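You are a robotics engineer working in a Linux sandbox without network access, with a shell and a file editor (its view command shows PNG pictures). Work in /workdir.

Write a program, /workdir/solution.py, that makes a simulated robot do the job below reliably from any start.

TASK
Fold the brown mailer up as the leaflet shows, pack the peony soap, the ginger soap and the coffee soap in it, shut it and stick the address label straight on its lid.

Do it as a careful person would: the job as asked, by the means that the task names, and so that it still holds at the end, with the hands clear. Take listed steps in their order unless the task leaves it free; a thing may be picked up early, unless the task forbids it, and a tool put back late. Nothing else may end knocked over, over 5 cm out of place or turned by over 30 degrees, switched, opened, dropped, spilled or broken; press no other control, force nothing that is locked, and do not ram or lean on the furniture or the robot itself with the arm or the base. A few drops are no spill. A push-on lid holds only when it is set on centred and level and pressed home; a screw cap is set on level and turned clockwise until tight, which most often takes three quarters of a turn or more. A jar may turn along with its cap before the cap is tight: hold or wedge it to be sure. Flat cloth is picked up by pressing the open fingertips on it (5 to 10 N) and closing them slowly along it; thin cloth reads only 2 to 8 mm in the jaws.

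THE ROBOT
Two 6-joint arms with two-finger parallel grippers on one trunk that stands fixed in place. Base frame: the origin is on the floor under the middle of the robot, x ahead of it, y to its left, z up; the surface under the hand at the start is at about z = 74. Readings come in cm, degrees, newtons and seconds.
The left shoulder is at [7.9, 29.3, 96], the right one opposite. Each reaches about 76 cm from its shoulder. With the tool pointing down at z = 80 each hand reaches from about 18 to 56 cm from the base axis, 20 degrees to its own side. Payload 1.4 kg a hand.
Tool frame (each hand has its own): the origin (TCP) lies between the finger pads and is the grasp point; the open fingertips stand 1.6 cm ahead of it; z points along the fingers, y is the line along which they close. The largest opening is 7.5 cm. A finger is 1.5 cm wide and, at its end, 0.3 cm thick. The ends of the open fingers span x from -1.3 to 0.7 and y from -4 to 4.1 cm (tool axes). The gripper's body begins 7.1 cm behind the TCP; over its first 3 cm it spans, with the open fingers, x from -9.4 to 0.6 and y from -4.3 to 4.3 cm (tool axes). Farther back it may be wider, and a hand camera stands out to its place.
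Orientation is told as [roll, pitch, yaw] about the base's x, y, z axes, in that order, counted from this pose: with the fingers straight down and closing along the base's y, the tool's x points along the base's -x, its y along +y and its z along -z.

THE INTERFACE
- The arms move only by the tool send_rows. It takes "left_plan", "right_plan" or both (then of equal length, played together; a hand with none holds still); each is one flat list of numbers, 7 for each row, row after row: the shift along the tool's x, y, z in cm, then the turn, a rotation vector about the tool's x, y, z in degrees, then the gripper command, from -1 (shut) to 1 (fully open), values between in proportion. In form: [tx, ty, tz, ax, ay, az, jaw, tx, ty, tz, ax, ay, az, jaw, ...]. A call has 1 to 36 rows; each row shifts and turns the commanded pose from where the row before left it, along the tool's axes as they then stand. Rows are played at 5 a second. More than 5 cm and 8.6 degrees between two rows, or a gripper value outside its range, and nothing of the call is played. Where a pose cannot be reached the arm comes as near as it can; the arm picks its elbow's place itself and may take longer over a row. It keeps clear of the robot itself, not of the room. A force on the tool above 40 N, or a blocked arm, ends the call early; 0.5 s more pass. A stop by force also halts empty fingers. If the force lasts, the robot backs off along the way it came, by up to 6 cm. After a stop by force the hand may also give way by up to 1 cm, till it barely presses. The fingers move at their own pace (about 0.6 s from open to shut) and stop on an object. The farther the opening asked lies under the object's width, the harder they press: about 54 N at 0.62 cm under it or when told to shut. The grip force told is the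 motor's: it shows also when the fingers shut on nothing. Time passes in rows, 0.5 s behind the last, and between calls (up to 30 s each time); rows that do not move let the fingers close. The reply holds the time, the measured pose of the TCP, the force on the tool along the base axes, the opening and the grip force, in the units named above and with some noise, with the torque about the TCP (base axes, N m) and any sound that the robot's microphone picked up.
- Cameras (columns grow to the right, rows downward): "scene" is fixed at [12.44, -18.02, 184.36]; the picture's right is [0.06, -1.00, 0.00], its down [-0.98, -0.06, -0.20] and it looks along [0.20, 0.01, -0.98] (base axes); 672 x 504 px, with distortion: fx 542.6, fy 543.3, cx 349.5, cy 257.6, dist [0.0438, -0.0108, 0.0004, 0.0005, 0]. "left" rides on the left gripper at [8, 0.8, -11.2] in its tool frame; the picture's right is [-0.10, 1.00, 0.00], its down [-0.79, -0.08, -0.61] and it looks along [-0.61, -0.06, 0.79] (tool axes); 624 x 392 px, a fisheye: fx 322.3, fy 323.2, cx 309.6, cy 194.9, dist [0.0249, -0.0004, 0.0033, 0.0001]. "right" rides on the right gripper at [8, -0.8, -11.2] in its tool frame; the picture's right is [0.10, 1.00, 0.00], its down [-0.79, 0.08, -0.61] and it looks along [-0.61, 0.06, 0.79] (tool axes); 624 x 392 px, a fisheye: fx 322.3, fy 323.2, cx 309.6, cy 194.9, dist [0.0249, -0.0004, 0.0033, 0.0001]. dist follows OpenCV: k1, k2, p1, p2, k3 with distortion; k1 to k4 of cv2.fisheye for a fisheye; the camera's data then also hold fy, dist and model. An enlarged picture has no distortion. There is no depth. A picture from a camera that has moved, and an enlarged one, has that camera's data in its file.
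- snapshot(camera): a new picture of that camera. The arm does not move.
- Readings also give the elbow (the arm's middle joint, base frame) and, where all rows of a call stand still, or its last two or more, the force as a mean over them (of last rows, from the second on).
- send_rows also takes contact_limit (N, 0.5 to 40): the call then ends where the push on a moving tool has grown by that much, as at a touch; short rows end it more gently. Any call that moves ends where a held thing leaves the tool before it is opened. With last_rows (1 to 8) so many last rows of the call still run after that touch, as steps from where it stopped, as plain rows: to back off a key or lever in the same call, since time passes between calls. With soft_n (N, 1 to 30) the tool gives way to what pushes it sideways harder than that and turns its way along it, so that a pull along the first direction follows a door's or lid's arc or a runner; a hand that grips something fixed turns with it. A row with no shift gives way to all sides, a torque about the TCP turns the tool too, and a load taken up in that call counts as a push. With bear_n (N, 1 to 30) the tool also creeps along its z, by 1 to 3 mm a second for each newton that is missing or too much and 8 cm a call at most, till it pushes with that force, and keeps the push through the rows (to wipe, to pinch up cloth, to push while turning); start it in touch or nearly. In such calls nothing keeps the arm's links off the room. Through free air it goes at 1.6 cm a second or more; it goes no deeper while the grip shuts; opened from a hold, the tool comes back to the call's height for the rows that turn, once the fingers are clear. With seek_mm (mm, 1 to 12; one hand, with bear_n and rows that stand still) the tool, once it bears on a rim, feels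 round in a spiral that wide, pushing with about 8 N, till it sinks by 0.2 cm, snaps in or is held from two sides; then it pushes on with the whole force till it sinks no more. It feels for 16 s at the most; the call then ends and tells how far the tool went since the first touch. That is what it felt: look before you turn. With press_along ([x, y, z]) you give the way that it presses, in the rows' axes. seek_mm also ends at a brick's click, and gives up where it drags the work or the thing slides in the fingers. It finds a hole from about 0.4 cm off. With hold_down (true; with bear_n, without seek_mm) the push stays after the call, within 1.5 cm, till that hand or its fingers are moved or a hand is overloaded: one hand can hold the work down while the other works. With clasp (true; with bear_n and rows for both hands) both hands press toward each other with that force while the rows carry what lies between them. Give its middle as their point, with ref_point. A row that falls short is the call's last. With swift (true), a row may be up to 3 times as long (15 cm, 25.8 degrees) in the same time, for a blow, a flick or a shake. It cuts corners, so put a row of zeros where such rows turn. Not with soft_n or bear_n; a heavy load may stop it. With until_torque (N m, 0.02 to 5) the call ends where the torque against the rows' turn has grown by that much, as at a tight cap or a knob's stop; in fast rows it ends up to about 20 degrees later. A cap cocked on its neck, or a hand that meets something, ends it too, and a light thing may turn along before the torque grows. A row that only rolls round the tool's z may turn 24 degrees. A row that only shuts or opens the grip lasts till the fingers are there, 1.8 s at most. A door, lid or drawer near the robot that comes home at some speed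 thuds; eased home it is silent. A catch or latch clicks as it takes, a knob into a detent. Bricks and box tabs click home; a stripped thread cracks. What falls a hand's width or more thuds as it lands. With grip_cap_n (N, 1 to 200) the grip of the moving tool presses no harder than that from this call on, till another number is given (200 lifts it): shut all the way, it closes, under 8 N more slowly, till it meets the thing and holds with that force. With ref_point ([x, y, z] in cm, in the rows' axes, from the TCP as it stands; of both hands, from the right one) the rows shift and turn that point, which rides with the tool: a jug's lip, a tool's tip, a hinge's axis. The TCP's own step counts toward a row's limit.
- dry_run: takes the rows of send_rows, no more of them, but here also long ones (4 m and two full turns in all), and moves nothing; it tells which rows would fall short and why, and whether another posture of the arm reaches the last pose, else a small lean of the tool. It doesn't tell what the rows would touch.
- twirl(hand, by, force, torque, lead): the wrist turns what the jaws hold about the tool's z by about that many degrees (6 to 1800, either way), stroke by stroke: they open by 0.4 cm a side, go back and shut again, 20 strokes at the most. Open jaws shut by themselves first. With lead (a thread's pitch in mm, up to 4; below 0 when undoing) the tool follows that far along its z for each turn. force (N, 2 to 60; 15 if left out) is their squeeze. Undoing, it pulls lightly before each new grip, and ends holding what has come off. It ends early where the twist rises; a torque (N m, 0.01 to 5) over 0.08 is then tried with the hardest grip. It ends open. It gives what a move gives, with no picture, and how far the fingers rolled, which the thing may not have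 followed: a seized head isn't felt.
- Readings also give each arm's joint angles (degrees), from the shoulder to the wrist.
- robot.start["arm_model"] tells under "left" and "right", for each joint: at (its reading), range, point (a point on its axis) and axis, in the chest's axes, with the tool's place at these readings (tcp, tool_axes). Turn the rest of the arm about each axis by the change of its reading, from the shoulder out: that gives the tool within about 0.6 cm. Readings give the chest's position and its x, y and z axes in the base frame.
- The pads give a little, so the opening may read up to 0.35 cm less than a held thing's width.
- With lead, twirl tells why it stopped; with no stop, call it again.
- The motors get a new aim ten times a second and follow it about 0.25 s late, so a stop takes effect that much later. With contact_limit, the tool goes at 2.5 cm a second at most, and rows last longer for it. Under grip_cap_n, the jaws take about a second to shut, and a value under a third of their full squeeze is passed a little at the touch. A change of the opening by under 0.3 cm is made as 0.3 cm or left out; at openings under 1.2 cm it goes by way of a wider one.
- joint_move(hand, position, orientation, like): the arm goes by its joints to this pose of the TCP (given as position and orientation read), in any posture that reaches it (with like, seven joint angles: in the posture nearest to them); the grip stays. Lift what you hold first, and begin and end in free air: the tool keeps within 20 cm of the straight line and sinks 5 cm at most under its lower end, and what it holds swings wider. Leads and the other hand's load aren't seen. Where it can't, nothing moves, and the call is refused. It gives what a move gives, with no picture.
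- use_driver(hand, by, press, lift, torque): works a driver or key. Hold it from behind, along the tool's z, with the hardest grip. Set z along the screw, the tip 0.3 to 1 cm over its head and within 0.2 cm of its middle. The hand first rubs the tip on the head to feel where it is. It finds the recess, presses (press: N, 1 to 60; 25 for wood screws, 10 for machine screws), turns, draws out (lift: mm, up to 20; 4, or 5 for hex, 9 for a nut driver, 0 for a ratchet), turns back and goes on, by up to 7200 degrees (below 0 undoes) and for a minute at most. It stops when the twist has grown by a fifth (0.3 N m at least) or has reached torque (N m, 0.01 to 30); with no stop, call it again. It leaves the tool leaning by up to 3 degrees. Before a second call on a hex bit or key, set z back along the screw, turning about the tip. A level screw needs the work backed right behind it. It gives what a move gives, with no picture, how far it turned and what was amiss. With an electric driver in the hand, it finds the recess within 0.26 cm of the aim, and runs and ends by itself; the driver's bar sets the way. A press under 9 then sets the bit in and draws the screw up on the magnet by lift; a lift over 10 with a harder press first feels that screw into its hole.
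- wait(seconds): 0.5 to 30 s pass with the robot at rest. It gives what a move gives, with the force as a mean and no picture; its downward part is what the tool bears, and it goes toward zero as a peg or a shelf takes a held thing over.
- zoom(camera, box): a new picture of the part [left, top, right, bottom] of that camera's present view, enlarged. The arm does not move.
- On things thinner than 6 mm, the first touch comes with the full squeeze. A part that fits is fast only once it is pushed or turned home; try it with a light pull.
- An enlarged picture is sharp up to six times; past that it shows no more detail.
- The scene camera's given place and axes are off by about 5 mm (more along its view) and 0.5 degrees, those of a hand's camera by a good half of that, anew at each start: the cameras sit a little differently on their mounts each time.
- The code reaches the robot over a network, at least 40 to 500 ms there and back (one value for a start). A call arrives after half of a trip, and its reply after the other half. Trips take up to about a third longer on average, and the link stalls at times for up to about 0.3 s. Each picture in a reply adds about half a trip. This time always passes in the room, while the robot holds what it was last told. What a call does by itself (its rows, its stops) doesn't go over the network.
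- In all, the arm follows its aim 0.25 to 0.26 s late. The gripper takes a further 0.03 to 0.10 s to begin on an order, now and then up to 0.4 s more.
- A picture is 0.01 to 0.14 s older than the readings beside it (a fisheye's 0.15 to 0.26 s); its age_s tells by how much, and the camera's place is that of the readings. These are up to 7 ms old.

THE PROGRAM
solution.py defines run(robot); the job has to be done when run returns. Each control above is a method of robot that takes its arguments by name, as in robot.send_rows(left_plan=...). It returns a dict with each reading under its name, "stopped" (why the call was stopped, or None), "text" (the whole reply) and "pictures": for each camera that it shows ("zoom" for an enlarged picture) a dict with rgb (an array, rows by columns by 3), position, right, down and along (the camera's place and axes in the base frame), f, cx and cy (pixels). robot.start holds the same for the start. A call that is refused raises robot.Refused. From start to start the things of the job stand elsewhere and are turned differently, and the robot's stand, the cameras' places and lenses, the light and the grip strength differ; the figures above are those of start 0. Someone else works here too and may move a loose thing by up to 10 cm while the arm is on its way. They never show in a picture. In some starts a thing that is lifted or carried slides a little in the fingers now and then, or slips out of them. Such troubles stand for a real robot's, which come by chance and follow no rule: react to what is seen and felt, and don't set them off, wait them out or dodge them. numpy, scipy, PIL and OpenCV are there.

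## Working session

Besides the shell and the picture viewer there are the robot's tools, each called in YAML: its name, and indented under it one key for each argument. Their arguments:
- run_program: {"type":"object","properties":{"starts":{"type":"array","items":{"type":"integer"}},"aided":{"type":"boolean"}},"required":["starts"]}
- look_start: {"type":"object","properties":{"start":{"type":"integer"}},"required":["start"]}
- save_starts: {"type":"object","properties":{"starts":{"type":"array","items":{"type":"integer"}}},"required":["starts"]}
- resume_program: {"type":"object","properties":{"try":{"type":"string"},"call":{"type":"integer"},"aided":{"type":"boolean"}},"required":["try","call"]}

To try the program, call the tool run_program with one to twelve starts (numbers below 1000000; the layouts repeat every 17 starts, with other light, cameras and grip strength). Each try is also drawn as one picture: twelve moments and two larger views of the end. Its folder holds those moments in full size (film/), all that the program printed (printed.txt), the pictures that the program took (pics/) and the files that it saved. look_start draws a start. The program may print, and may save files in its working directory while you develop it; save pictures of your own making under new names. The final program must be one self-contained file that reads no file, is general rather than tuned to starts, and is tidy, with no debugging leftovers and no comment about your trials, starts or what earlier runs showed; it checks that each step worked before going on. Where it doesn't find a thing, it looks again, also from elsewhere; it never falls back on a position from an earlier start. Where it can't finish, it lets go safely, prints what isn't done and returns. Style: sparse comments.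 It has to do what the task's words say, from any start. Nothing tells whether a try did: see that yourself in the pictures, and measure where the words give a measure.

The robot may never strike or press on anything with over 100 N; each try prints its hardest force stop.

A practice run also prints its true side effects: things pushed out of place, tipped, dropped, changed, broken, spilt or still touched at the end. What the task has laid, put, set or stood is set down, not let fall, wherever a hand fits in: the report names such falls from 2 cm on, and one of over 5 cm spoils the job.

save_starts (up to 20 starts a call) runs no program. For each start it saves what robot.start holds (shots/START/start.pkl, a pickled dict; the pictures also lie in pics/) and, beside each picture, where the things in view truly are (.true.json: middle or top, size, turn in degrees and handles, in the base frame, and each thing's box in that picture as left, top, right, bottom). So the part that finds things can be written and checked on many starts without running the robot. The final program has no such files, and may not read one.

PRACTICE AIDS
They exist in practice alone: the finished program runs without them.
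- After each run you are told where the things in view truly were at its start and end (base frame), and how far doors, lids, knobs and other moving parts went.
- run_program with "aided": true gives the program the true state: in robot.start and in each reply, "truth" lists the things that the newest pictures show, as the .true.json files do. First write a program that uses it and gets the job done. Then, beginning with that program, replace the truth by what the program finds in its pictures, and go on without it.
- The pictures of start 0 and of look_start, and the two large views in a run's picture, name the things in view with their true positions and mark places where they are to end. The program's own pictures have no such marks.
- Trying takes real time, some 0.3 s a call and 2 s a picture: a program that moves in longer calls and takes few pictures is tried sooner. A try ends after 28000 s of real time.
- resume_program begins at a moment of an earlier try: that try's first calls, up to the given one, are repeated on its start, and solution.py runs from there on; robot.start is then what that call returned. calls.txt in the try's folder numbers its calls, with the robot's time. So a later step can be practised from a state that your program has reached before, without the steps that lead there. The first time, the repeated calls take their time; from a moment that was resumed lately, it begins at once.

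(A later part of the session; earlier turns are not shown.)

```bash
cd /workdir && cat src/k_fold.py src/y_main.py
```

```text
CREASE_LENGTH = {"front": 21, "back": 21, "lid": 19.5, "tuck": 18.4, "side": 11.6, "wing": 10.5, "ear": 6.25}


def set_by(angle):
    """The angle to which a crease springs back after being bent so far."""
    return max(0.0, 0.6 * (angle - 15))


def resistance(kind, angle, rest):
    """The torque (N cm) that holds a crease at an angle, given the angle at which it rests."""
    peak = max(angle, max(rest, 0) / 0.6 + 15)
    share = max(0.0, angle - set_by(peak)) / (peak - set_by(peak))
    return CREASE_LENGTH[kind] * np.interp(peak, (30, 55), (3.2, 1.7)) * share


def pushing(frame, edge, outward, R, finger, depth, force=0.0, away=None, opening=5.0):
    """The step in which a finger lies against the outer face of a panel, depth inside a point of its edge.

    While the panel is still low the finger also bears on that edge, to carry it by friction.
    """
    edge = apply(frame, (*edge, CARD / 2))
    along, push = frame[:3, :3] @ vec(*outward, 0), frame[:3, 2]
    slant = min(0, wrap(atan2(R[:, 2] @ push, -R[:, 2] @ along) - 60) + 60)
    down, side = push * sin(slant) - along * cos(slant), push * cos(slant) + along * sin(slant)
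    away = max(-1.0, slant / 35) if away is None else away
    tip = edge + min(depth, (edge[2] - 0.6) / max(0.1, -down[2]) if slant else depth) * down - (0.25 + away) * side
    return touch(tip, R, opening, finger, force * push - along * (force > 0) * np.interp(slant, (-35, -10), (2.5 + 0.5 * force, 0)))


def land(job, steps):
    """Brings hands down gently until they press as their steps say."""
    job.move({h: [lifted(s, 1.5 * EZ), lifted(s, 0.8 * EZ)] for h, s in steps.items()}, speed=8, rest=1)
    job.arms.settle(*steps)
    job.move({h: [lifted(s, z * EZ) for z in (0.4, 0.1, -0.2)] + [lifted(s, 0).toward(s, x) for x in (0.3, 0.6, 1)]
              for h, s in steps.items()})


def stand_back(job):
    job.travel(both(PARK))


class Pry(Task):
    """Clamps a flap between a fingertip in its crease and one beyond its edge and rolls it up, till it stays up enough.

    A way is the hand, a point of the crease, the direction of the flap and the hand's posture.
    """

    tries = 7

    def __init__(self, name, kind, length, angle, enough, ways):
        self.name, self.kind, self.length, self.angle, self.enough, self.ways = name, kind, length, angle, enough, ways
        self.trouble = f"the {name} flap would not lift"
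        self.clamp = max(13, 1.9 * resistance(kind, 15, 0) / length)

    def rolled(self, way, angle, opening, press=0.0, offset=(0, 0)):
        _, hinge, outward, R = way
        outward = vec(*outward, 0)
        tip = vec(*hinge, CARD) + offset[0] * outward + offset[1] * EZ
        return touch(tip, rot(np.cross(outward, EZ), angle - 2) @ R, opening, -np.sign(R[:, 1] @ outward), -press * EZ)

    def down(self, way):
        return self.rolled(way, -0.3, min(OPEN, self.length + 1.2), offset=(-0.35, 0))

    def keys(self, way):
        return [(way[0], step) for step in (self.down(way), lifted(self.down(way), 7 * EZ), self.rolled(way, self.angle, self.length))]

    def done(self, job):
        return job.angles[self.name] > self.enough

    def attempt(self, job, way):
        hand, rest, down = way[0], job.angles[self.name], self.down(way)
        press = 18 + 2 * (self.tries % 3)

        def clamped(angle):
            step = self.rolled(way, angle, self.length - 0.3, np.interp(angle, (15, 35), (press, 0.9 * self.clamp)))
            step.opening -= 0.3 + min(angle / 10, 1)
            return step

        job.rest(OTHER[hand])
        job.travel({hand: lifted(down, (2.5 + self.length * sin(rest)) * EZ)})
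        if not job.look(hand) or norm(job.step(hand).T[:2, 3] - down.T[:2, 3]) > 2:
            return
        turns = [a for a in (0, 0, 1, 2, 4, 7, *sweep(10, self.angle, 5)) if a < 25 or job.margin(hand, clamped(a)) > 2]
        land(job, {hand: Step(down.T, down.opening, (0, 0, -12))})
        job.move({hand: Step(down.T, self.length - 0.4, (0, 0, -12))}, rest=5, grip_cap_n=20)
        S(job, 'clamp', [hand])
        job.move({hand: [clamped(a) for a in turns]}, grip_cap_n=self.clamp)
        S(job, 'rolled', [hand])
        if self.kind == "front" and rest < 8:
            loose = [self.rolled(way, a, OPEN, 0.9 * self.clamp) for a in (turns[-1], turns[-1], 3)]
            job.move({hand: loose + [clamped(a) for a in (3, 3, 3, *turns[4:])]})
        job.move({hand: [self.rolled(way, turns[-1], OPEN, offset=(0, 0.3)), self.rolled(way, 27, OPEN, offset=(0, 2)),
                         lifted(down, 7 * EZ, OPEN)]}, rest=2, grip_cap_n=200)
        job.track.may_have_moved(0.4, 1.5)
        job.measure(hand, self.name, np.arange(0, 46, 3))


def pry_front():
    ways = [(hand, (-HALF_X, y), (-1, 0), tilted(-90, lean, -90)) for hand in HANDS for y in (6, -3.5) for lean in (12, 20, 27)]
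    return Pry("front", "front", WALL, 48, 17, ways)


def sideways(side, x, y, leans):
    return [(hand, (x, sign * y), (0, sign), tilted(0, lean, 0)) for hand, sign in ((side, 1), (OTHER[side], -1)) for lean in leans]


def pry_side(side):
    return Pry(side + " inner", "side", INNER_END - INNER_Y, 60, 18, sideways(side, 0, INNER_Y, (10, 18, 26)))


def pry_back_ear(side):
    return Pry(side + " back ear", "ear", EAR_END - EAR_Y, 55, 14, sideways(side, 8.6, EAR_Y, (15, 22, 28)))


class PushOver(Task):
    """Folds a raised flap right over with one finger, so that it springs back to upright, while the other hand holds the base.

    A way is the hand, its posture and the other hand's step.
    """

    def __init__(self, name, kind, edge, outward, angle, depth, enough, ways):
        self.name, self.kind, self.edge, self.outward, self.angle, self.depth = name, kind, edge, outward, angle, depth
        self.enough, self.ways, self.trouble = enough, ways, f"the {name} would not stand up"

    def step(self, way, angle, force=0.0, away=None):
        hand, R, _ = way
        name = own(hand, self.name)
        return pushing(fold({name: angle})[name], self.edge, self.outward, R, np.sign(R[:, 1] @ vec(*self.outward, 0)),
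                       self.depth, force, away)

    def keys(self, way):
        steps = [lifted(self.step(way, 20), 6 * EZ)] + [self.step(way, a) for a in (20, 90, self.angle)]
        return [(way[0], step) for step in steps] + [(OTHER[way[0]], lifted(way[2], z * EZ)) for z in (0, 8)]

    def done(self, job):
        return job.angles[self.name] > self.enough

    def attempt(self, job, way):
        hand, _, hold = way
        rest, end = job.angles[self.name], self.angle
        lever = np.subtract(self.edge, PANELS[own(hand, self.name)][1]) @ self.outward - self.depth

        def bracing(push):
            brace = hold.placed(np.eye(4))
            brace.load[:2] -= 0.8 * push.load[:2] * (1, -1)
            return brace

        stand_back(job)
        job.travel({OTHER[hand]: lifted(hold, 3 * EZ)})
        if not job.look(*HANDS):
            return
        land(job, {OTHER[hand]: hold})
        start = self.step(way, rest, away=0.8)
        job.travel({hand: lifted(start, 4 * EZ)})
        job.move({hand: lifted(start, 0.2 * EZ)}, speed=8, rest=1)
        job.arms.settle(hand)
        arc = [self.step(way, a, 0.1 + resistance(self.kind, a, rest) / np.interp(a, (65, 120), (lever + self.depth, lever)))
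               for a in (rest, rest, *sweep(rest, max(rest, 60), 5), *sweep(max(rest, 60) + 10, end))]
        job.move({hand: arc, OTHER[hand]: [bracing(step) for step in arc]}, speed=8, rest=1)
        S(job, 'over', [hand])
        job.move({hand: [self.step(way, end + 4, x * resistance(self.kind, end, rest) / lever) for x in (1.8, 2.6, 3.3)]}, rest=1)
        back = [self.step(way, a, resistance(self.kind, a, set_by(end)) / lever, 0.0) for a in sweep(end, set_by(end), 15)]
        clear = self.step(way, set_by(end) - 8, away=1.0)
        job.move({hand: back + [clear, lifted(clear, 5 * EZ)]}, speed=12)
        stand_back(job)
        job.track.may_have_moved(0.5, 2)
        ears = [h + " front ear" for h in HANDS if self.name == "front"]
        job.look(*HANDS, shapes=[{self.name: a, **dict.fromkeys(ears, np.interp(a, (65, 90), (0, -45)))} for a in np.arange(0, 100, 4)])


def on_base(x, lean, opening):
    return touch((x, 5.5, CARD), tilted(0, lean, 0), opening, force=(0, 0, -22))


def stand_front():
    ways = [(hand, rot(EY, -lean) @ tilted(-90, 27, -90), on_base(3.8, holder, OPEN))
            for holder in (5, 14) for hand in HANDS for lean in (23, 30)]
    return PushOver("front", "front", (-HALF_X - WALL, 6.5), (-1, 0), 170, 1.8, 72, ways)


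def stand_back_ear(side):
    ways = [(side, rot(EY, -lean) @ tilted(0, 30, -50), on_base(1, holder, 5)) for lean in (0, 8, 15) for holder in (5, 14)]
    return PushOver(side + " back ear", "ear", (8.7, EAR_END), (0, 1), 168, 1.6, 78, ways)


def on_front(angle, y, height, force=(0, 0, 0), opening=0.0, lean=20):
    """The step that has the front wall between the fingertips, at a height along the wall."""
    wall = fold({"front": angle})["front"]
    return touch(apply(wall, (-HALF_X - height, y, CARD / 2)), rot(EY, angle - 90) @ tilted(-90, lean, -90), opening, force=force)


def behind_front_ear(angle, force=0.0, away=0.0):
    ear = fold({"front": 88, "left front ear": angle})["left front ear"]
    behind = np.interp(angle, (-45, 0, 40, 90), (3.0, 2.4, 1.7, 0.45)) + away
    return touch(apply(ear, (-HALF_X - 3.8, EAR_Y + 3.4, CARD / 2 - behind)), tilted(0, 12, -90), 0, force=force * ear[:3, 2])


class TurnInFrontEar(Task):
    """Swings an ear of the standing front wall inward, while the other hand holds that wall."""

    def __init__(self, side):
        self.hand, self.name, self.trouble = side, side + " front ear", f"the {side} front ear would not stay in"

    def keys(self, way):
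        ear = [lifted(behind_front_ear(-45), 7 * EZ)] + [behind_front_ear(a) for a in (-45, 60, 172)]
        return [(self.hand, step) for step in ear] + [(OTHER[self.hand], on_front(88, 5.5, z)) for z in (4.3, 9)]

    def done(self, job):
        return job.angles[self.name] > 78

    def attempt(self, job, way):
        hand, holder = self.hand, OTHER[self.hand]
        wall, rest = job.angles["front"], job.angles[self.name]
        stand_back(job)
        job.travel({holder: on_front(wall, 5.5, 9, opening=3)})
        job.move({holder: on_front(wall, 5.5, 4.3, opening=3)}, speed=10, rest=1)
        job.arms.grip({holder: 0})
        job.move({holder: on_front(88, 5.5, 4.3, (0, 0, -10))}, speed=5, rest=1)
        start = behind_front_ear(rest, away=1.0)
        job.travel({hand: lifted(start, 5 * EZ)})
        job.move({hand: start}, speed=10, rest=1)
        job.move({hand: [behind_front_ear(a, resistance("ear", a, rest) / 3.0) for a in sweep(rest, 172)]}, speed=8, rest=1)
        S(job, 'over')
        back = [behind_front_ear(a, resistance("ear", a, 93) / 3.4) for a in sweep(170, 93, 15)]
        clear = behind_front_ear(85, away=0.8)
        job.move({hand: back + [clear, lifted(clear, 5 * EZ)]}, speed=12)
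        job.move({holder: [on_front(wall, 5.5, 4.3), on_front(wall, 5.5, 4.3, opening=3), on_front(wall, 5.5, 9, opening=3)]}, speed=12)
        stand_back(job)
        job.track.may_have_moved(0.5, 2)
        job.look(*HANDS, shapes=[{self.name: a} for a in np.arange(-52, 100, 6)])


def on_back_ear(stage, angle, opening=0.0, press=0.0):
    """The step that has a standing back ear between the fingers: taken at one angle of the back wall, turned to another."""
    _, start, _, lean = stage
    along, out = (np.interp(start, (0, 29, 58), values) for values in ((2.8, 2.6, 3.7), (2.7, 2.4, 3.0)))
    tip = apply(fold({"back": start, "left back ear": 90})["left back ear"], (HALF_X + along, EAR_Y + out, CARD / 2))
    hinge = vec(HALF_X, EAR_Y, CARD / 2)
    T = turn_about(hinge, -EY, angle - start) @ touch(tip, tilted(0, max(lean, start - 55), 0)).T
    torque = resistance("back", angle, 0) if press else 0
    return Step(T, opening, -press * EZ, apply(inv(T), hinge), -torque * EY)


def stages_of(way, rest):
    """Hand, first and last angle and lean for each stage of raising the back wall."""
    hands, shares, leans = zip(*way)
    angles = rest + (87 - rest) * vec(0, *shares)
    return list(zip(hands, angles, angles[1:], leans))


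def raise_back(job, stages, held):
    """Lifts the back wall by its ears, hand over hand. The last hand goes on holding it, and with it the blank."""
    job.travel({stage[0]: lifted(on_back_ear(stage, stage[1], 3.5), 5 * EZ) for stage in stages[:2 - held]})
    for stage in stages:
        hand, start, end, _ = stage
        job.move({hand: [lifted(on_back_ear(stage, start, 3.5), 5 * EZ), on_back_ear(stage, start, 3.5)]}, speed=12, rest=1)
        job.arms.settle(hand)
        job.arms.grip({hand: 0})
        if held:
            holder = job.step(OTHER[hand])
            free, shares = Step(holder.T, 3.5), (0.3, 0.6, 0.9, 1)
            job.move({hand: [on_back_ear(stage, start).toward(on_back_ear(stage, start, press=14), x) for x in shares],
                      OTHER[hand]: [holder.toward(Step(holder.T, 0), x) for x in shares] + [free] * 3 + [backed(free, 5)]}, speed=12)
        job.move({hand: [on_back_ear(stage, a, press=15) for a in (start, *sweep(start, end, 6))]}, rest=1)
        S(job, 'raised', [hand])
        held = True
    job.travel({"left": lifted(OVERSEE, vec(2, 2, -1), 0)})
    job.track.may_have_moved(0.8, 1.5)
    job.track.expect({"back": 87}, 5)
    return job.measure("left", "back", np.arange(30, 94, 4))


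def roll_side(job, hand):
    """Carries a side wall up, rolls its inner wall over the ears and presses on the top till the tabs click."""
    low = min(2.0, 0.3 + 3.3 * sin(job.angles[hand + " inner"]))
    start = at_side(25.1, low, 45, 12, 0)
    job.travel({hand: lifted(start, 0.7 * EY + 5 * EZ)})
    job.move({hand: [lifted(start, 0.7 * EY + 2 * EZ), start]}, speed=8, rest=1)
    job.arms.settle(hand)
    job.move({hand: [at_side(23.2, low, 45, 12, 0), at_side(19.9, 1.7, 45, 12, 0)]}, speed=6, rest=1)
    arc = []
    for a in sweep(14, 104, 6):
        reach = np.interp(a, (14, 50, 104), (9.2, 8.9, 8.3))
        lean, opening = np.interp(a, (14, 85), (12, 38)), np.interp(a, (35, 75), (0, 4.5))
        arc.append(at_side(HALF_Y + reach * cos(a), 0.14 + reach * sin(a), 45, lean, opening,
                           resistance("side", a - 8, 0) / 10 * vec(-sin(a), cos(a))))
    job.move({hand: arc}, speed=8, rest=1)
    S(job, 'arc', [hand], -1)
    job.move({hand: [at_side(6.9, 8.0, 35, 39, 4.9, (-2, -3)), at_side(6.2, 6.1, 15, 41, 5.0, (-2, -4)),
                     at_side(6.7, 4.3, 5, 44, 4.4, (-2, -3))]}, speed=5, rest=1)
    S(job, 'roll', [hand], -1)
    job.arms.sounds = ""
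    job.move({hand: [at_side(8.0, 3.2, 0, 46, 3.0, (-2, -3)), astride_side(2.6, 1.5, 1), astride_side(2.0, 1.3, 5)]}, speed=5)
    S(job, 'roll', [hand], -1)


def feel_side(job, hand):
    """Pinches a side wall and sets the estimate of the box by the hand, which has yielded to it."""
    job.move({hand: [astride_side(1.7, 0, 5)] * 4})
    S(job, 'felt', [hand], -1)
    grasp = lifted(astride_side(1.7, 0), 0.15 * EY).mirrored(SIDE[hand]).T
    job.track.place = on_table(*spot_of(job.arms[hand].at @ inv(grasp)))


def press_top(job, hand, opening=1.0, out=0.35, press=32):
    """Sets the inner wall's tabs over their slots, without pinching, and presses on the top of the side."""
    steps = [astride_side(1.7, 1.4, 8)] * 2 + [astride_side(1.7, opening, x) for x in (8, 8, 8, 14, 20, 25, press)]
    job.move({hand: [step.placed(pose(out * EY)) for step in steps]}, rest=2)
    S(job, 'press', [hand], -1)
    tab(job, hand)
    job.move({hand: [astride_side(1.7, 1.35, x) for x in (press, press, press, 20, 8)]})
    S(job, 'release', [hand], -1)


def lock_side(job, hand):
    """Presses on the top of a side till its tabs click."""
    for manner in ((0.98, 0.3, 30), (0.98, 0.1, 30), (0.97, 0.45, 32), (1.0, 0.2, 32), (1.05, 0, 32)):
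        press_top(job, hand, *manner)
        if job.arms.sounds.count("click") >= 2:
            job.locked.append(hand)
            job.track.expect({name: 90 for name in BOX if name.startswith(hand)}, 0.3)
            job.track.expect({"front": 89.5, "back": 89.5}, 1)
            break
    job.move({hand: astride_side(1.7, 1.35, 3)}, rest=1)


def side_keys(hand):
    return [(hand, step) for step in (at_side(25.8, 8, 45, 12, 0), at_side(25.8, 2, 45, 12, 0), at_side(25.1, 1.2, 45, 12, 0),
                                      at_side(8.8, 8.2, 45, 38, 4.5), at_side(6.2, 6.1, 15, 41, 5), astride_side(1.7, 1.3),
                                      astride_side(9.5, 3.5), lifted(astride_side(7, 1.3), -6 * EX))]


def close_side(job, hand):
    """Rolls and locks a side while the other hand holds the box; where the tabs don't take, it begins again."""
    for _ in range(3):
        roll_side(job, hand)
        feel_side(job, hand)
        lock_side(job, hand)
        let_go(job, [hand])
        if hand in job.locked:
            return
        job.travel({hand: lifted(OVERSEE, vec(2, 4, 1), 0)})
        job.track.may_have_moved(0.5, 2)
        job.look(hand, shapes=[{hand + " outer": outer, hand + " top": top, hand + " inner": inner}
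                               for outer in (0, 20, 35, 50, 65) for top in (0, 20, 40) for inner in (25, 65)])


class FirstSide(Task):
    """Raises the back wall and locks the left side over the ears."""

    trouble, overhang = "the left side did not lock", 2.0
    ways = [[("right", 1 / 3, lean), ("left", 2 / 3, 3), ("right", 1, 3)] for lean in (3, 9)]
    ways += [[("left", 0.55, first), ("right", 1, second)] for first in (-12, -5) for second in (0, 6)]

    def keys(self, way):
        return side_keys("left") + [(stage[0], step) for stage in stages_of(way, 0) for step in (
            lifted(on_back_ear(stage, stage[1], 3.5), 5 * EZ), on_back_ear(stage, stage[1]), on_back_ear(stage, stage[2]))]

    def done(self, job):
        return "left" in job.locked

    def attempt(self, job, way):
        stand_back(job)
        angle = raise_back(job, stages_of(way, job.angles["back"]), False)
        for _ in range(2):
            if angle < 80:
                angle = raise_back(job, stages_of([("left", 0.5, 3), ("right", 1, 3)], angle), True)
        if angle >= 80:
            close_side(job, "left")
        let_go(job, ["right"], by=vec(-4, 0, 7))
        if not self.done(job):
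            raise Failed(self.trouble)
        oversee(job)


class SecondSide(Task):
    """Locks the right side, while the left hand holds the box by its finished wall."""

    trouble, tries = "the right side did not lock", 2
    shape = {name: angle for name, angle in BOX.items() if name not in ("right outer", "right top", "right inner")}

    def keys(self, way):
        return side_keys("right") + [("left", astride_side(z, 3)) for z in (1.7, 9.5)]

    def done(self, job):
        return "right" in job.locked

    def attempt(self, job, way):
        job.travel({"right": OVERSEE})
        if take_wall(job, "left"):
            job.move({"left": Step(job.at("left"), 0, -12 * EZ, (0.4, 0, -4))}, rest=2)
            job.track.may_have_moved(0.4, 1.5)
            job.look("right")
            close_side(job, "right")
            job.move({"left": [Step(job.at("left"), 0), astride_side(2.6, 1.4), astride_side(2.0, 1.4, 3)]}, speed=5)
            press_top(job, "left")
            job.move({"left": astride_side(1.7, 1.35, 3)}, rest=1)
        let_go(job, ["left"])
        oversee(job)


def all_tasks():
    tasks = [pry_front()] + [pry(side) for side in HANDS for pry in (pry_back_ear, pry_side)] + [stand_front()]
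    tasks += [TurnInFrontEar(side) for side in HANDS] + [stand_back_ear(side) for side in HANDS]
    return tasks + [FirstSide(), SecondSide()] + [Pack(kind) for kind in SOAPS] + [Shut(), Label()]


def free_hands(job):
    """Sets down a soap that is held, lets go of everything and lifts the hands clear."""
    arms = job.arms
    for hand in HANDS:
        arms.anchor(hand)
    if arms["left"].step.opening == 0 and holds_soap(job):
        T = arms["left"].at
        arms.move({"left": shifted(T, (TABLE + 1.5 - T[2, 3]) * EZ)}, speed=5, contact_limit=10)
    loose = {h: Step(arms[h].at, min(OPEN, arms[h].width + 2)) for h in HANDS}
    arms.move({h: [step] * 3 + [lifted(step, EZ * max(2, TABLE + 16 - step.T[2, 3]))] for h, step in loose.items()},
              speed=8, grip_cap_n=200)
    arms.move({h: Step(shifted(arms[h].goal, SIDE[h] * 6 * EY), OPEN) for h in HANDS})


def search_mailer(job):
    """Looks for the mailer from high up, from one place after another."""
    views = []
    for step in SURVEY[1:]:
        job.arms.move({h: lifted(step, 6 * EZ).mirrored(SIDE[h]) for h in HANDS}, rest=3)
        views += [job.picture(h) for h in HANDS]
        spot, score = find_mailer(views, job.angles)
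        if score > 0.4 and abs(wrap(spot[2] - heading(job.place))) < 60:
            job.track.place = on_table(*spot)
            job.track.may_have_moved(1.5, 4)
            job.track.fit(views)
            return
    raise Failed("the mailer was not found")


def work(job, tasks):
    """Tries the first task that isn't done, till none is left."""
    while todo := [task for task in tasks if not task.done(job)]:
        task = todo[0]
        if task.tries == 0:
            raise Failed(task.trouble)
        task.tries -= 1
        try:
            make_room(job, todo)
            if not job.calibrated:
                calibrate(job)
                ckpt(job, tasks, 'calibrated')
            way = task.way(job, spot_of(job.place))
            S(job, f'* {task.trouble} way {[w is way for w in task.ways].index(True)} ease {task.ease(job, spot_of(job.place)[None]).max():.0f} at {spot_of(job.place)}', [])
            task.tried += (way,)
            task.attempt(job, way)
        except (Lost, job.robot.Refused):
            S(job, '!! ' + __import__("traceback").format_exc(), [])
            free_hands(job)
            search_mailer(job)
        ckpt(job, tasks, task)


def run(robot):
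    job, tasks = Job(robot), all_tasks()
    try:
        survey(job)
        work(job, tasks)
        job.rest(*HANDS)
        print("The mailer is folded, packed, shut and labelled.")
    except (Failed, robot.Refused) as trouble:
        print(f"Not finished: {trouble}.")
        for task in tasks:
            if not task.done(job):
                print("Not done:", task.trouble)
        free_hands(job)
```

```bash
cd /workdir && for d in runs/08[0-9]_* runs/09*; do a=$(grep -h "in fingers" $d/log.txt 2>/dev/null | cut -c1-22 | tr '\n' ' '); b=$(grep -h "^stuck" $d/log.txt 2>/dev/null| cut -c1-60); g=$(grep -h "^label (" $d/log.txt 2>/dev/null | tail -1 | cut -c1-20); y=$(grep -h "in fingers" $d/log.txt 2>/dev/null| grep -o "'yaw': [-0-9.]*"); [ -n "$b" ] && echo "$d | $g | $a $y | $b"; done; cat exp/all.py; cat src/l_shut.py
```

```text
runs/087_start1 |  | in fingers 1.8 0.84 {'  'yaw': -94.0 | stuck [ 0.79 -1.13 0.62] 1.00 M[0.6 0.3] -1  
runs/088_start2 | label ('left', 22) [ | in fingers 2.2 0.72 {'  'yaw': -88.0 | stuck [ 0.22 -0.96 1.12] 1.00 M[ 0.5 -0.1] 1  
runs/088_start5 | label ('left', 2) [  | in fingers 5.6 0.83 {'  'yaw': -83.0 | stuck [ 1.15 -2.18 -0.32] 1.00 M[0.7 0.1] -0  
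runs/089_start12 | label ('left', 2) [  | in fingers 2.9 0.84 {'  'yaw': -91.0 | stuck [ 0.57 -2.6 2.14] 1.00 M[1. 0.2] 0  
runs/089_start7 | label ('left', 22) [ | in fingers 1.6 0.81 {'  'yaw': -96.0 | stuck [ 0.2 -1.18 1.45] 1.00 M[0.4 0.2] -0  
runs/089_start8 | label ('left', 32) [ | in fingers 1.8 0.80 {'  'yaw': -95.0 | stuck [ 0.09 -0.86 0.65] 1.00 M[1. 0.] -0  
runs/091_start10 | label ('left', 17) [ | in fingers 2.5 0.78 {'  'yaw': -93.0 | stuck [ 0.4 -1.09 4.21] 1.00 M[ 0.7 -0.2] 1  
runs/091_start11 | label ('left', 32) [ | in fingers -1.8 0.62 {  'yaw': -93.0 | stuck [ 0.13 -1.24 -0.22] 1.00 M[0.3 0.2] -1  
runs/091_start9 | label ('left', 32) [ | in fingers 2.6 0.84 {'  'yaw': -88.0 | stuck [ 0.7 -0.57 1.5 ] 1.00 M[ 0.4 -0. ] -0  
import traceback
def run(robot):
    job,tasks,resumed=begin(robot)
    try:
        if not resumed:
            survey(job)
            print('found',spot_of(job.place),{k:v.round(1) for k,v in job.soaps.items()},spot_of(job.label),job.room.front,job.room.left)
            ckpt(job,tasks,'survey')
        work(job,tasks)
        job.rest(*HANDS)
        print('ALL DONE',show=True)
    except Exception:
        print(traceback.format_exc());print(traceback.format_exc().strip().split('\n')[-1],show=True)
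    pickle.dump(LOG,open('log.pkl','wb'))


UPRIGHT = {"back": 90}
TUCKED = 60
LID_VIEW = touch((1, 15, 18), tilted(-85, 31, -88), OPEN)


def on_wing(angle, opening, torque=0.0, force=0.0):
    """The step that has a wing of the upright lid between the fingers."""
    crease = apply(fold(UPRIGHT)["lid"], (18.4, WING_Y, CARD / 2))
    T = turn_about(crease, EZ, angle) @ touch(crease + 2.2 * EY + 0.5 * EZ, tilted(-90, 55, -90)).T
    return Step(T, opening, force * EX, apply(inv(T), crease), torque * EZ)


def astride_wing(angle, rest, away=0.0, camera_up=False):
    """The step with one finger behind the lid and the tip of the other on a wing's outer face."""
    wing = fold({**UPRIGHT, "left wing": angle})["left wing"]
    tip = apply(wing, (19.8 - 0.8 * camera_up, WING_Y + 3.4, -0.1 - away))
    opening = HALF_X + CARD / 2 + np.interp(angle, (118, 150), (1.4, -0.1)) - tip[0] - 0.12
    push = wing[:3, 2] * (0, 1, 0) * resistance("wing", angle, rest) / 3.6
    return touch(tip, tilted(90, 54, -90) if camera_up else tilted(-90, 62, -90), max(0.0, opening), 1 if camera_up else -1, push)


TURNING = touch((1, 19, 16), tilted(0, 52, -90), 4)


def holding(job, hand, force=(0, 0, 0)):
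    """The step in which a hand stays shut where it is and exerts a force."""
    return Step(job.step(hand).T, 0, force)


def fold_wing(job, hand, camera_up):
    """Turns a wing in by a pinch, then squeezes it flat on the lid, which the other hand holds."""
    job.move({hand: [backed(on_wing(0, 3.5), 5), on_wing(0, 3.5)]}, speed=10, rest=1)
    job.arms.settle(hand)
    job.arms.grip({hand: 0})
    rest = set_by(122)
    turn = [(a, resistance("wing", a, 0)) for a in sweep(0, 132, 7)]
    turn += [(a, resistance("wing", a, rest)) for a in sweep(122, rest, 8)]
    job.move({hand: [on_wing(a, 0, torque, torque / 19.5) for a, torque in turn],
              OTHER[hand]: [holding(job, OTHER[hand], (-torque / 19.5, 0, -8)) for _, torque in turn]})
    S(job, 'turned')
    free, start = on_wing(rest, 3.0), astride_wing(rest, rest, 0.8, camera_up)
    job.move({hand: [free, free, backed(free, 6)]}, speed=12)
    job.move({hand: [TURNING] * camera_up + [lifted(start, 3 * EY + 3 * EZ)]}, rest=1)
    job.move({hand: start}, speed=10, rest=1)
    job.arms.settle(hand)
    S(job, 'start', HANDS, -1)
    arc = [astride_wing(a, rest, 0, camera_up) for a in sweep(rest, 178, 7)]
    job.move({hand: arc, OTHER[hand]: [holding(job, OTHER[hand], step.load[:3] - 8 * EZ) for step in arc]}, rest=2)
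    S(job, 'swept', HANDS, -1)


def fold_wings(job):
    """Bends both wings right over, so that they stay square to the lid. The right hand goes on holding the lid, clear of the tuck flap."""
    job.travel(both(backed(on_wing(0, 3.5), 6)), height=15)
    across = lifted(astride_wing(178, 178), 1.8 * EY, 3.5)
    job.move({"right": across}, speed=10, rest=1)
    job.arms.settle("right")
    job.arms.grip({"right": 0})
    fold_wing(job, "left", False)
    job.move({"left": holding(job, "left"), "right": [holding(job, "right"), across]})
    fold_wing(job, "right", True)
    job.move({"right": holding(job, "right", -8 * EZ), "left": off_wing(False)}, speed=12)
    job.track.expect({"left wing": 102, "right wing": 172}, 2)


def off_wing(camera_up):
    clear = astride_wing(88, 92, 1.0, camera_up)
    path = [astride_wing(a, 92, 0, camera_up) for a in sweep(170, 90, 10)] + [clear, lifted(clear, 3 * EY + 2 * EZ)]
    return path + [TURNING] * camera_up + [touch((3, 14, 19), tilted(-90, 48, -90), 5)]


def on_tuck(angle, opening, rest=None):
    """The step that has the tuck flap of the upright lid between the fingers."""
    crease = apply(fold(UPRIGHT)["lid"], (TUCK_X, 0.5, CARD / 2))
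    T = turn_about(crease, -EY, angle) @ touch(crease + 1.8 * EZ, tilted(-90, 42, -90)).T
    if rest is None:
        return Step(T, opening)
    torque = resistance("tuck", angle, rest)
    return Step(T, opening, (0, 0, -4), apply(inv(T), crease), -torque * EY)


def start_tuck(job, hand):
    """Bends the tuck flap forward by a pinch, as far as the wrist goes."""
    turns = [a for a in sweep(0, 80, 2) if job.margin(hand, on_tuck(a, 0)) > 15]
    start = on_tuck(0, 5)
    job.travel({hand: lifted(start, 12 * EY + EZ)}, height=18)
    job.move({hand: start}, speed=12, rest=1)
    job.arms.settle(hand)
    job.arms.grip({hand: 0})
    job.move({hand: [on_tuck(a, 0, 0) for a in (0, *sweep(0, turns[-1], 6))]}, rest=1)
    S(job, 'turned', [hand])
    rest = set_by(turns[-1] - 4)
    free = on_tuck(rest, 3.5)
    job.move({hand: [on_tuck(a, 0, rest) for a in sweep(turns[-1], rest, 8)] + [free, free, backed(free, 7.5)]}, speed=12)
    job.track.expect({"tuck": rest, "lid": 0}, 5)


def astride_corner(lid, tuck, lean, slack=0.0, away=0.0, force=(0, 0, 0)):
    """The step with one fingertip on the tuck flap and the other behind the lid, either side of their crease."""
    frames = fold({**UPRIGHT, "lid": lid, "tuck": tuck})
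    tip = apply(frames["tuck"], (TUCK_X + 3.6, 1, -0.1 - away))
    opening = apply(inv(frames["lid"]), tip)[2] / cos(lid - lean) - 0.12 + slack
    return touch(tip, rot(EY, -lean) @ tilted(-90, 40, -90), opening, -1, force)


def on_lid(lid, lean, opening, press):
    tip = apply(fold({**UPRIGHT, "lid": lid})["lid"], (TUCK_X - 3.3, 1, 0))
    return touch(tip, rot(EY, -lean) @ tilted(-90, 40, -90), opening, 1, -press * EZ)


def behind_box(push=0.0):
    return touch((HALF_X + 0.5, 1.5, 4.5), rot(EZ, -10) @ rot(EY, 14) @ tilted(-90, 50, -90), 5, -1, -push * EX)


def take_corner(job, hand):
    """Squeezes the tuck flap in, with the other finger behind the lid. Returns whether it is bent far enough."""
    job.move({hand: lifted(astride_corner(0, 40, 5, 2.5, 1.4), 3 * EZ + 6 * EY, OPEN)}, speed=12, rest=2)
    job.glance(hand, moved=(0.8, 2.5), shapes=[{"tuck": a} for a in np.arange(10, 80, 3)])
    rest, lid, bent = job.angles["tuck"], job.angles["lid"], 116
    start = astride_corner(lid, rest, 5, 2.5, 1.4)
    job.move({hand: [lifted(start, 2 * EZ + 2 * EY), start]}, speed=10, rest=1)
    job.arms.settle(hand)
    S(job, 'start', [hand], -1)
    for part in np.array_split(sweep(rest, bent, 5), 3):
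        arc = [astride_corner(lid + t / 30, t, np.interp(t, (rest, 100), (5, -12)), np.interp(t, (95, bent), (2, 0)),
                              force=vec(-cos(min(t, 90)), 0, -sin(t)) * resistance("tuck", t, rest) / 4.2) for t in part]
        job.move({hand: arc, OTHER[hand]: [holding(job, OTHER[hand], (-step.load[0], 0, -4)) for step in arc]}, rest=1)
        S(job, f't{part[-1]:.0f}', HANDS, -1)
    job.glance(hand, shapes=[{"tuck": a} for a in np.arange(40, 135, 3)])
    return job.angles["tuck"] > 100


def lower_lid(job, hand):
    """Brings the tuck flap down inside the front wall, with the other hand behind the box, and presses the lid home."""
    def lowered(a):
        radial, ahead = vec(-sin(a + 18), 0, cos(a + 18)), vec(-cos(a + 18), 0, -sin(a + 18))
        force = np.interp(a, (4, 15), (1, 2.3)) * ahead - np.interp(a, (22, 50), (7, 6)) * radial
        return astride_corner(a, 116, max(-12, a - 34), np.interp(a, (15, 30), (0, -0.3)), force=force)

    other = OTHER[hand]
    job.move({other: off_wing(True)}, speed=14)
    S(job, 'corner', [hand], -1)
    job.move({hand: [lowered(a) for a in sweep(6, 28, 4)]})
    job.move({other: [touch((8.5, 15, 14), tilted(-90, 50, -90), 5, -1), lifted(behind_box(), vec(2, 6, 2)), lifted(behind_box(), EX), behind_box()]}, speed=15, rest=1)
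    S(job, 'stop', [other])
    for part in (sweep(28, 44, 4), sweep(48, 56, 4), sweep(60, 66, 4)):
        arc = [lowered(a) for a in part]
        job.move({hand: arc, other: [behind_box(max(0, step.load[0] - 1)) for step in arc]})
        S(job, f'low{part[-1]:.0f}', HANDS, -1)
    job.move({hand: [on_lid(70, 25, 5.4, 4), on_lid(72, 15, 6.8, 5)], other: [behind_box(), lifted(behind_box(), 1.5 * EX)]}, rest=1)
    S(job, 'opened', [hand], 1)
    job.move({other: lifted(behind_box(), vec(1, 10, 10))}, speed=15)
    press_home(job, hand, 76, 12)


def press_home(job, hand, start, press):
    job.move({hand: [on_lid(a, 12, 7.2, 7) for a in sweep(start, 90, 4)] + [on_lid(92, 12, 7.2, press)]}, speed=8, rest=2)
    S(job, 'pressed', [hand], 1)
    job.move({hand: [on_lid(90, 12, 7.2, 3), lifted(on_lid(90, 12, 7.2, 0), 7 * EZ)]}, speed=10)


def sight_lid(job):
    """Measures how far down the lid is."""
    job.travel(both(LID_VIEW), height=13)
    job.track.expect({"lid": 91, "tuck": 88, "left wing": 102, "right wing": 102}, 1)
    job.track.may_have_moved(1.5, 4)
    tucked = [{"lid": a, "tuck": np.interp(a, (TUCKED, 91), (106, 88))} for a in np.arange(91, TUCKED, -3)]
    job.look(*HANDS, shapes=tucked + [{"lid": a, "tuck": tuck} for a in np.arange(0, TUCKED, 4) for tuck in (30, 45, 60)])


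class Shut(Task):
    """Folds the wings and the tuck flap and shuts the lid."""

    shape, trouble, tries, together = BOX, "the lid is not shut", 3, False

    def keys(self, way):
        wings = [backed(on_wing(0, 3.5), 6), on_wing(0, 0), on_wing(125, 0), astride_wing(178, 60)]
        right = [behind_box(), astride_wing(60, 60, 0.8, True), astride_wing(178, 60, 0, True)]
        tuck = [on_tuck(0, 0), on_tuck(80, 0), astride_corner(0, 39, 5), astride_corner(4, 116, -12), astride_corner(66, 116, 32)]
        return [(h, step) for h in HANDS for step in wings] + [("left", step) for step in tuck] + [("right", step) for step in right]

    def done(self, job):
        return job.shut

    def attempt(self, job, way):
        if job.angles["lid"] > TUCKED:
            job.travel({"left": lifted(on_lid(job.angles["lid"], 12, 7.2, 0), 2 * EZ)})
            press_home(job, "left", job.angles["lid"], 20)
        elif job.angles["left wing"] < 80:
            oversee(job)
            fold_wings(job)
            start_tuck(job, "left")
            ckpt(job, [], 'tuck')
            if not any(take_corner(job, "left") for _ in range(3)):
                raise Failed("the tuck flap would not bend")
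            ckpt(job, [], 'corner')
            lower_lid(job, "left")
        sight_lid(job)
        job.shut = job.angles["lid"] > 86
```

```bash
cd /workdir && cat dev.py exp/h.py | head -150; cat src/g_room.py
```

```text
# development helpers (not part of the final program)
import pickle, time as _time, json as _json, os as _os
np.set_printoptions(precision=2, suppress=True, linewidth=200)
LONG={'left front ear':'left front ear','right front ear':'right front ear','left back ear':'left back ear','right back ear':'right back ear','left outer wall':'left outer','right outer wall':'right outer','left wall top':'left top','right wall top':'right top','left inner wall':'left inner','right inner wall':'right inner','front wall':'front','back wall':'back','lid':'lid','tuck flap':'tuck','left lid wing':'left wing','right lid wing':'right wing'}
def short(n): return ''.join(w[0] for w in n.split()) if ' ' in n else n[0].upper()
def truth_of(reply): return {t['name']:t for t in reply.get('truth',[]) or []}
def true_angles(reply): return {LONG[n[13:]]:t['now'] for n,t in truth_of(reply).items() if n[13:] in LONG and 'now' in t}
def true_box(reply):
    t=truth_of(reply).get('brown mailer')
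    if not t: return None
    B=on_table(*t['centre'][:2],t['yaw']+90)
    ax=[np.cross(t2['axis'],EZ) if n[13:]=='front wall' else None for n,t2 in truth_of(reply).items() if n[13:]=='front wall']
    return B
def fmt_angles(a): return ' '.join(f'{short(k)}{v:.0f}' for k,v in sorted(a.items()) if abs(v)>=.5)
def notes_of(r): return ' '.join('|'+l[:170] for l in r.get('text','').split('\n') if l.strip() and not l.startswith(('time','left_','right_','chest','left joints','right joints','stops so far')))
def overlay(view,path=None,arms=None):
    im=np.ascontiguousarray(view.camera.rgb.copy())
    if view.hidden is not None:
        cs,_=cv2.findContours(view.hidden,cv2.RETR_LIST,cv2.CHAIN_APPROX_NONE);cv2.drawContours(im,cs,-1,(255,0,255),1)
    im=cv2.resize(im,None,fx=2,fy=2,interpolation=cv2.INTER_CUBIC)
    for uv,n,d,w in zip(*getattr(view,'last',[])):
        c=(0,255,0) if w>.2 and abs(d)<1.5 else (255,0,0)
        cv2.circle(im,tuple(np.int32((uv*2+.5)*8)),12,c,-1,cv2.LINE_AA,3)
    if path: cv2.imwrite(path,im[...,::-1])
    return im
class _P(pickle.Pickler):
    def persistent_id(s,o): return o.__name__ if isinstance(o,type) and globals().get(o.__name__) is o and o.__name__!='Rotation' else None
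class _U(pickle.Unpickler):
    def persistent_load(s,n): return globals()[n]
def dump(o,p):
    with open(p,'wb') as f: _P(f).dump(o)
def load(p): return _U(open(p,'rb')).load()

import builtins as _b
_LOGF=[None]
def print(*a,flush=False,show=False,**k):
    if _LOGF[0] is None: _LOGF[0]=open('log.txt','w')
    _b.print(*a,file=_LOGF[0],flush=True,**k)
    if show: _b.print(*a,**k)

class Counted:
    def __init__(s,r,n=0): s.r=r;s.n=n;s.start=r.start;s.Refused=r.Refused;s.truth=r.start.get('truth');s.known={}
    def __getattr__(s,k):
        def f(**kw):
            s.n+=1;rep=getattr(s.r,k)(**kw)
            if 'truth' in rep: s.truth=rep['truth']
            return rep
        return f
def tru(J): return {'truth':J.robot.truth}
def ckpt(J,tasks,task):
    r=J.robot;J.robot=J.arms.robot=None;J.arms.reply={k:v for k,v in J.arms.reply.items() if k!='pictures'};J.ncalls=r.n
    views=J.__dict__.pop('views',None)
    dump((J.__dict__,[(t.tries,t.mapped) for t in tasks]),f'ck_{r.n}.pkl');J.robot=J.arms.robot=r;J.views=views
    np.save(f'ck_{r.n}.npy',key_of(J.arms.reply))
    print(f'== call {r.n} t{J.arms.reply["time"]:.0f}',task if isinstance(task,str) else ('ok' if task.done(J) else 'NOT DONE'),flush=True)
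def key_of(r): return np.r_[r['time']/30,r['left_joint angles'],r['right_joint angles']]
def begin(robot):
    import glob
    tasks=all_tasks()
    if robot.start['time']<1: return Job(Counted(robot)),tasks,False
    name=min(sorted(glob.glob('/workdir/runs/*/ck_*.npy'))[::-1],key=lambda f:norm(np.load(f)-key_of(robot.start)).round(1))
    print('resumed from',name,norm(np.load(name)-key_of(robot.start)),show=True)
    J=Job.__new__(Job);d,tt=load(name[:-3]+'pkl');J.__dict__.update(d)
    J.robot=J.arms.robot=Counted(robot,J.ncalls)
    return J,tasks,name.split('runs/')[1][:-4]
def S(J,tag,hands=HANDS,finger=0):
    out=[tag]
    for h in hands:
        A=J.arms[h];s=SIDE[h];T=J.at(h);G=Step(inv(J.place)@A.goal).mirrored(s).T
        tip=vec(.3,finger*(A.width/2+.12),1.6);tg=vec(.3,finger*(A.step.opening/2+.12),1.6)
        out.append(f"{h[0]}{apply(T,tip).round(1)} e{(apply(T,tg)-apply(G,tg)).round(1)}{twist_between(G,T)[3:].round()} x{(J.place[:3,:3].T@A.exerted(tip*(1,s,1))*(1,s,1)).round()} w{A.width:.1f}"+(f" g{J.arms.reply[h+'_gripper_force']:.0f}" if J.arms.reply.get(h+'_gripper_force',0)>2 else ''))
    t=truth_of(tru(J)).get('brown mailer')
    if t:
        D=inv(J.place)@on_table(*t['centre'][:2],t['yaw']+90)
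        out.append(f"M{D[:2,3].round(1)} {heading(D):.0f}"+(f" tilt{t['tilt']} z{t['centre'][2]}" if t['tilt'] or t['centre'][2]>74.25 else ''))
    print(re.sub(r'\s+',' ',' '.join(out)),fmt_angles({k:v for k,v in true_angles(tru(J)).items() if abs(v-SHOWN.get(k,0))>1.5}),notes_of(J.arms.reply),flush=True)
    SHOWN.update({k:v for k,v in true_angles(tru(J)).items() if abs(v-SHOWN.get(k,0))>1.5})
SHOWN={}
_look=Job.look
RAW={}
_view=View.__init__
def grab(s,source,picture,arms): RAW[source]=picture;_view(s,source,picture,arms)
View.__init__=grab
_fit=Tracker.fit
def logged_fit(T,views,shapes=()):
    r=T.arms.robot;T.arms.robot=None;T.arms.reply={k:v for k,v in T.arms.reply.items() if k!='pictures'}
    if len(views)<3: dump(dict(track=T,raw={v.source:RAW[v.source] for v in views},truth=r.truth,shapes=shapes),f'look_{r.n:03d}.pkl')
    T.arms.robot=r
    found=_fit(T,views,shapes);ta=true_angles({'truth':r.truth});B=true_box({'truth':r.truth})
    print(f'  look{r.n}','%.2f'%found,spot_of(T.place).round(1),'' if B is None else (spot_of(B)-spot_of(T.place)).round(1),' '.join(f'{short(k)}{T.angles[k]:.0f}/{v:.0f}' for k,v in ta.items() if abs(v-T.angles[k])>2.5),flush=True)
    return found
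Tracker.fit=logged_fit
def cheat(J,sigma=1.5):
    J.track.expect(true_angles(tru(J)),sigma)
_corr=Arm.correct
VERB=[0]
def corr(s):
    if VERB[0]: print('   settle',s.name[0],'%.2f'%s.miss(),s.kin.solve(s.reading_for(s.goal,0.))[0]-(s.q-s.PLAY*s.push()),s.way)
    _corr(s)
Arm.correct=corr
LOG=[]
_note=Arms.note
def note(s,reply):
    _note(s,reply)
    LOG.append({h:dict(aim=s[h].aim,read=s[h].read,goal=s[h].goal,way=s[h].way,f=reply[h+'_wrist_force'],t=reply[h+'_torque'],q=reply[h+'_joint angles'],w=s[h].width) for h in HANDS})
    LOG[-1]['text']=notes_of(reply)
    if reply.get('stopped') or 'as far as' in reply['text']: print('  !!',s.robot.n,notes_of(reply),flush=True)
Arms.note=note
def allang(J,tag,srcs=('scene','left','right')):
    a={}
    for s in srcs:
        J.robot.snapshot(camera=s);a.update(true_angles(tru(J)))
    print('   ',tag,' '.join(f'{short(k)}{v:.1f}' for k,v in sorted(a.items())),flush=True)
def tab(J,hand):
    a=true_angles(tru(J));k=[hand+x for x in(' outer',' top',' inner')]
    if all(x in a for x in k):
        p=apply(fold({'left'+x[len(hand):]:a[x] for x in k})['left inner'],(0,INNER_END,CARD/2));print('      tab %.2f %.2f'%(p[1],p[2]),[a[x] for x in k],flush=True)

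def snap(J,name,*cams):
    for c in cams or ('scene','left','right'):
        cv2.imwrite(f'{name}_{c}.png',J.robot.snapshot(camera=c)['pictures'][c]['rgb'][...,::-1])
def variant():
    import fcntl
    with open('/workdir/variant.txt','r+') as f:
        fcntl.flock(f,fcntl.LOCK_EX);k=int(f.read());f.seek(0);f.write(str(k+1));f.truncate()
    return k


class Block:
    """An upright box on the table, given by its extent in a frame."""

    def __init__(self, frame, x, y, height):
        self.back, self.low, self.high = inv(frame), vec(x[0], y[0], -9), vec(x[1], y[1], height)

    def distance(self, points):
        local = apply(self.back, points)
        out = np.maximum(self.low - local, local - self.high)
        return norm(np.maximum(out, 0)) + np.minimum(out.max(axis=-1), 0)


def soap_block(spot):
    return Block(on_table(*spot), *[(-x / 2, x / 2) for x in SOAP[:2]], SOAP[2])


def feeder_block(label):
    return Block(on_table(*spot_of(label)), (-3.0, 11.4), (-6.0, 6.0), LABEL_Z + 0.2)


def box_blocks(place, open_lid=True):
    walls = Block(place, (-HALF_X - 0.3, HALF_X + 0.3), (-HALF_Y - 0.2, HALF_Y + 0.2), 7.1)
    return [walls, Block(place, (HALF_X - 0.6, HALF_X + 1.2), (-WING_END, WING_END), 25)][:1 + open_lid]


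class Room:
    """The table from above: its front and left edge, and what stands on it."""

    CORNER = vec(0, -70)

    def __init__(self, views, place, soaps, label):
        cells = laid_at(np.zeros(3), spots((0, 99, 1), (-70, 69, 1), (0, 0, 1))).reshape(100, 140, 3)
        votes = np.nan_to_num([view.values(view.foreign, cells) for view in views])
        bare = ndimage.binary_opening(votes.min(axis=0) < -0.5, iterations=2)
        known = [soap_block(spot).distance(cells) < 4 for spot in soaps] + [feeder_block(label).distance(cells) < 3]
        known.append(depth_in(apply(inv(place), cells)[..., None, :2]).max(axis=-1) > -2.5)
        parts = ndimage.label(bare | np.any(known, axis=0))[0]
        free = parts == np.bincount(parts[parts > 0]).argmax()
        bare &= free & (votes.sum(axis=0) < -0.3)
        self.front = np.percentile(np.argmax(bare, axis=0)[bare.any(axis=0)], 25) - 0.5
        self.left = 69.5 - np.percentile(np.argmax(bare[:, ::-1], axis=1)[bare.any(axis=1)], 30)
        free |= (cells[..., 0] < self.front + 2.5) | (cells[..., 1] > self.left - 2.5)
        self.open = ndimage.distance_transform_edt(ndimage.binary_closing(np.pad(free, 4, "edge"), iterations=2)[4:-4, 4:-4]) - 0.5
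        self.feeder = feeder_block(label)

    def inset(self, points):
        """How far points lie inside the table's edges."""
        return np.minimum(points[..., 0] - self.front, self.left - points[..., 1])

    def clearance(self, points, blocks=()):
        """The least distance of each set of points from all that stands on the table."""
        i, j = np.moveaxis(np.int32(np.clip(points[..., :2] - self.CORNER + 0.5, 0, np.subtract(self.open.shape, 1))), -1, 0)
        least = np.maximum(self.open[i, j], points[..., 2] - TABLE - 16).min(axis=-1)
        for block in (self.feeder, *blocks):
            low = (points[..., 2] < TABLE + block.high[2] + 3).reshape(-1, points.shape[-2]).any(axis=0)
            least = np.minimum(least, block.distance(points[..., low, :]).min(axis=-1, initial=9))
        return np.minimum(least, points[..., 0].min(axis=-1) - 14)
```

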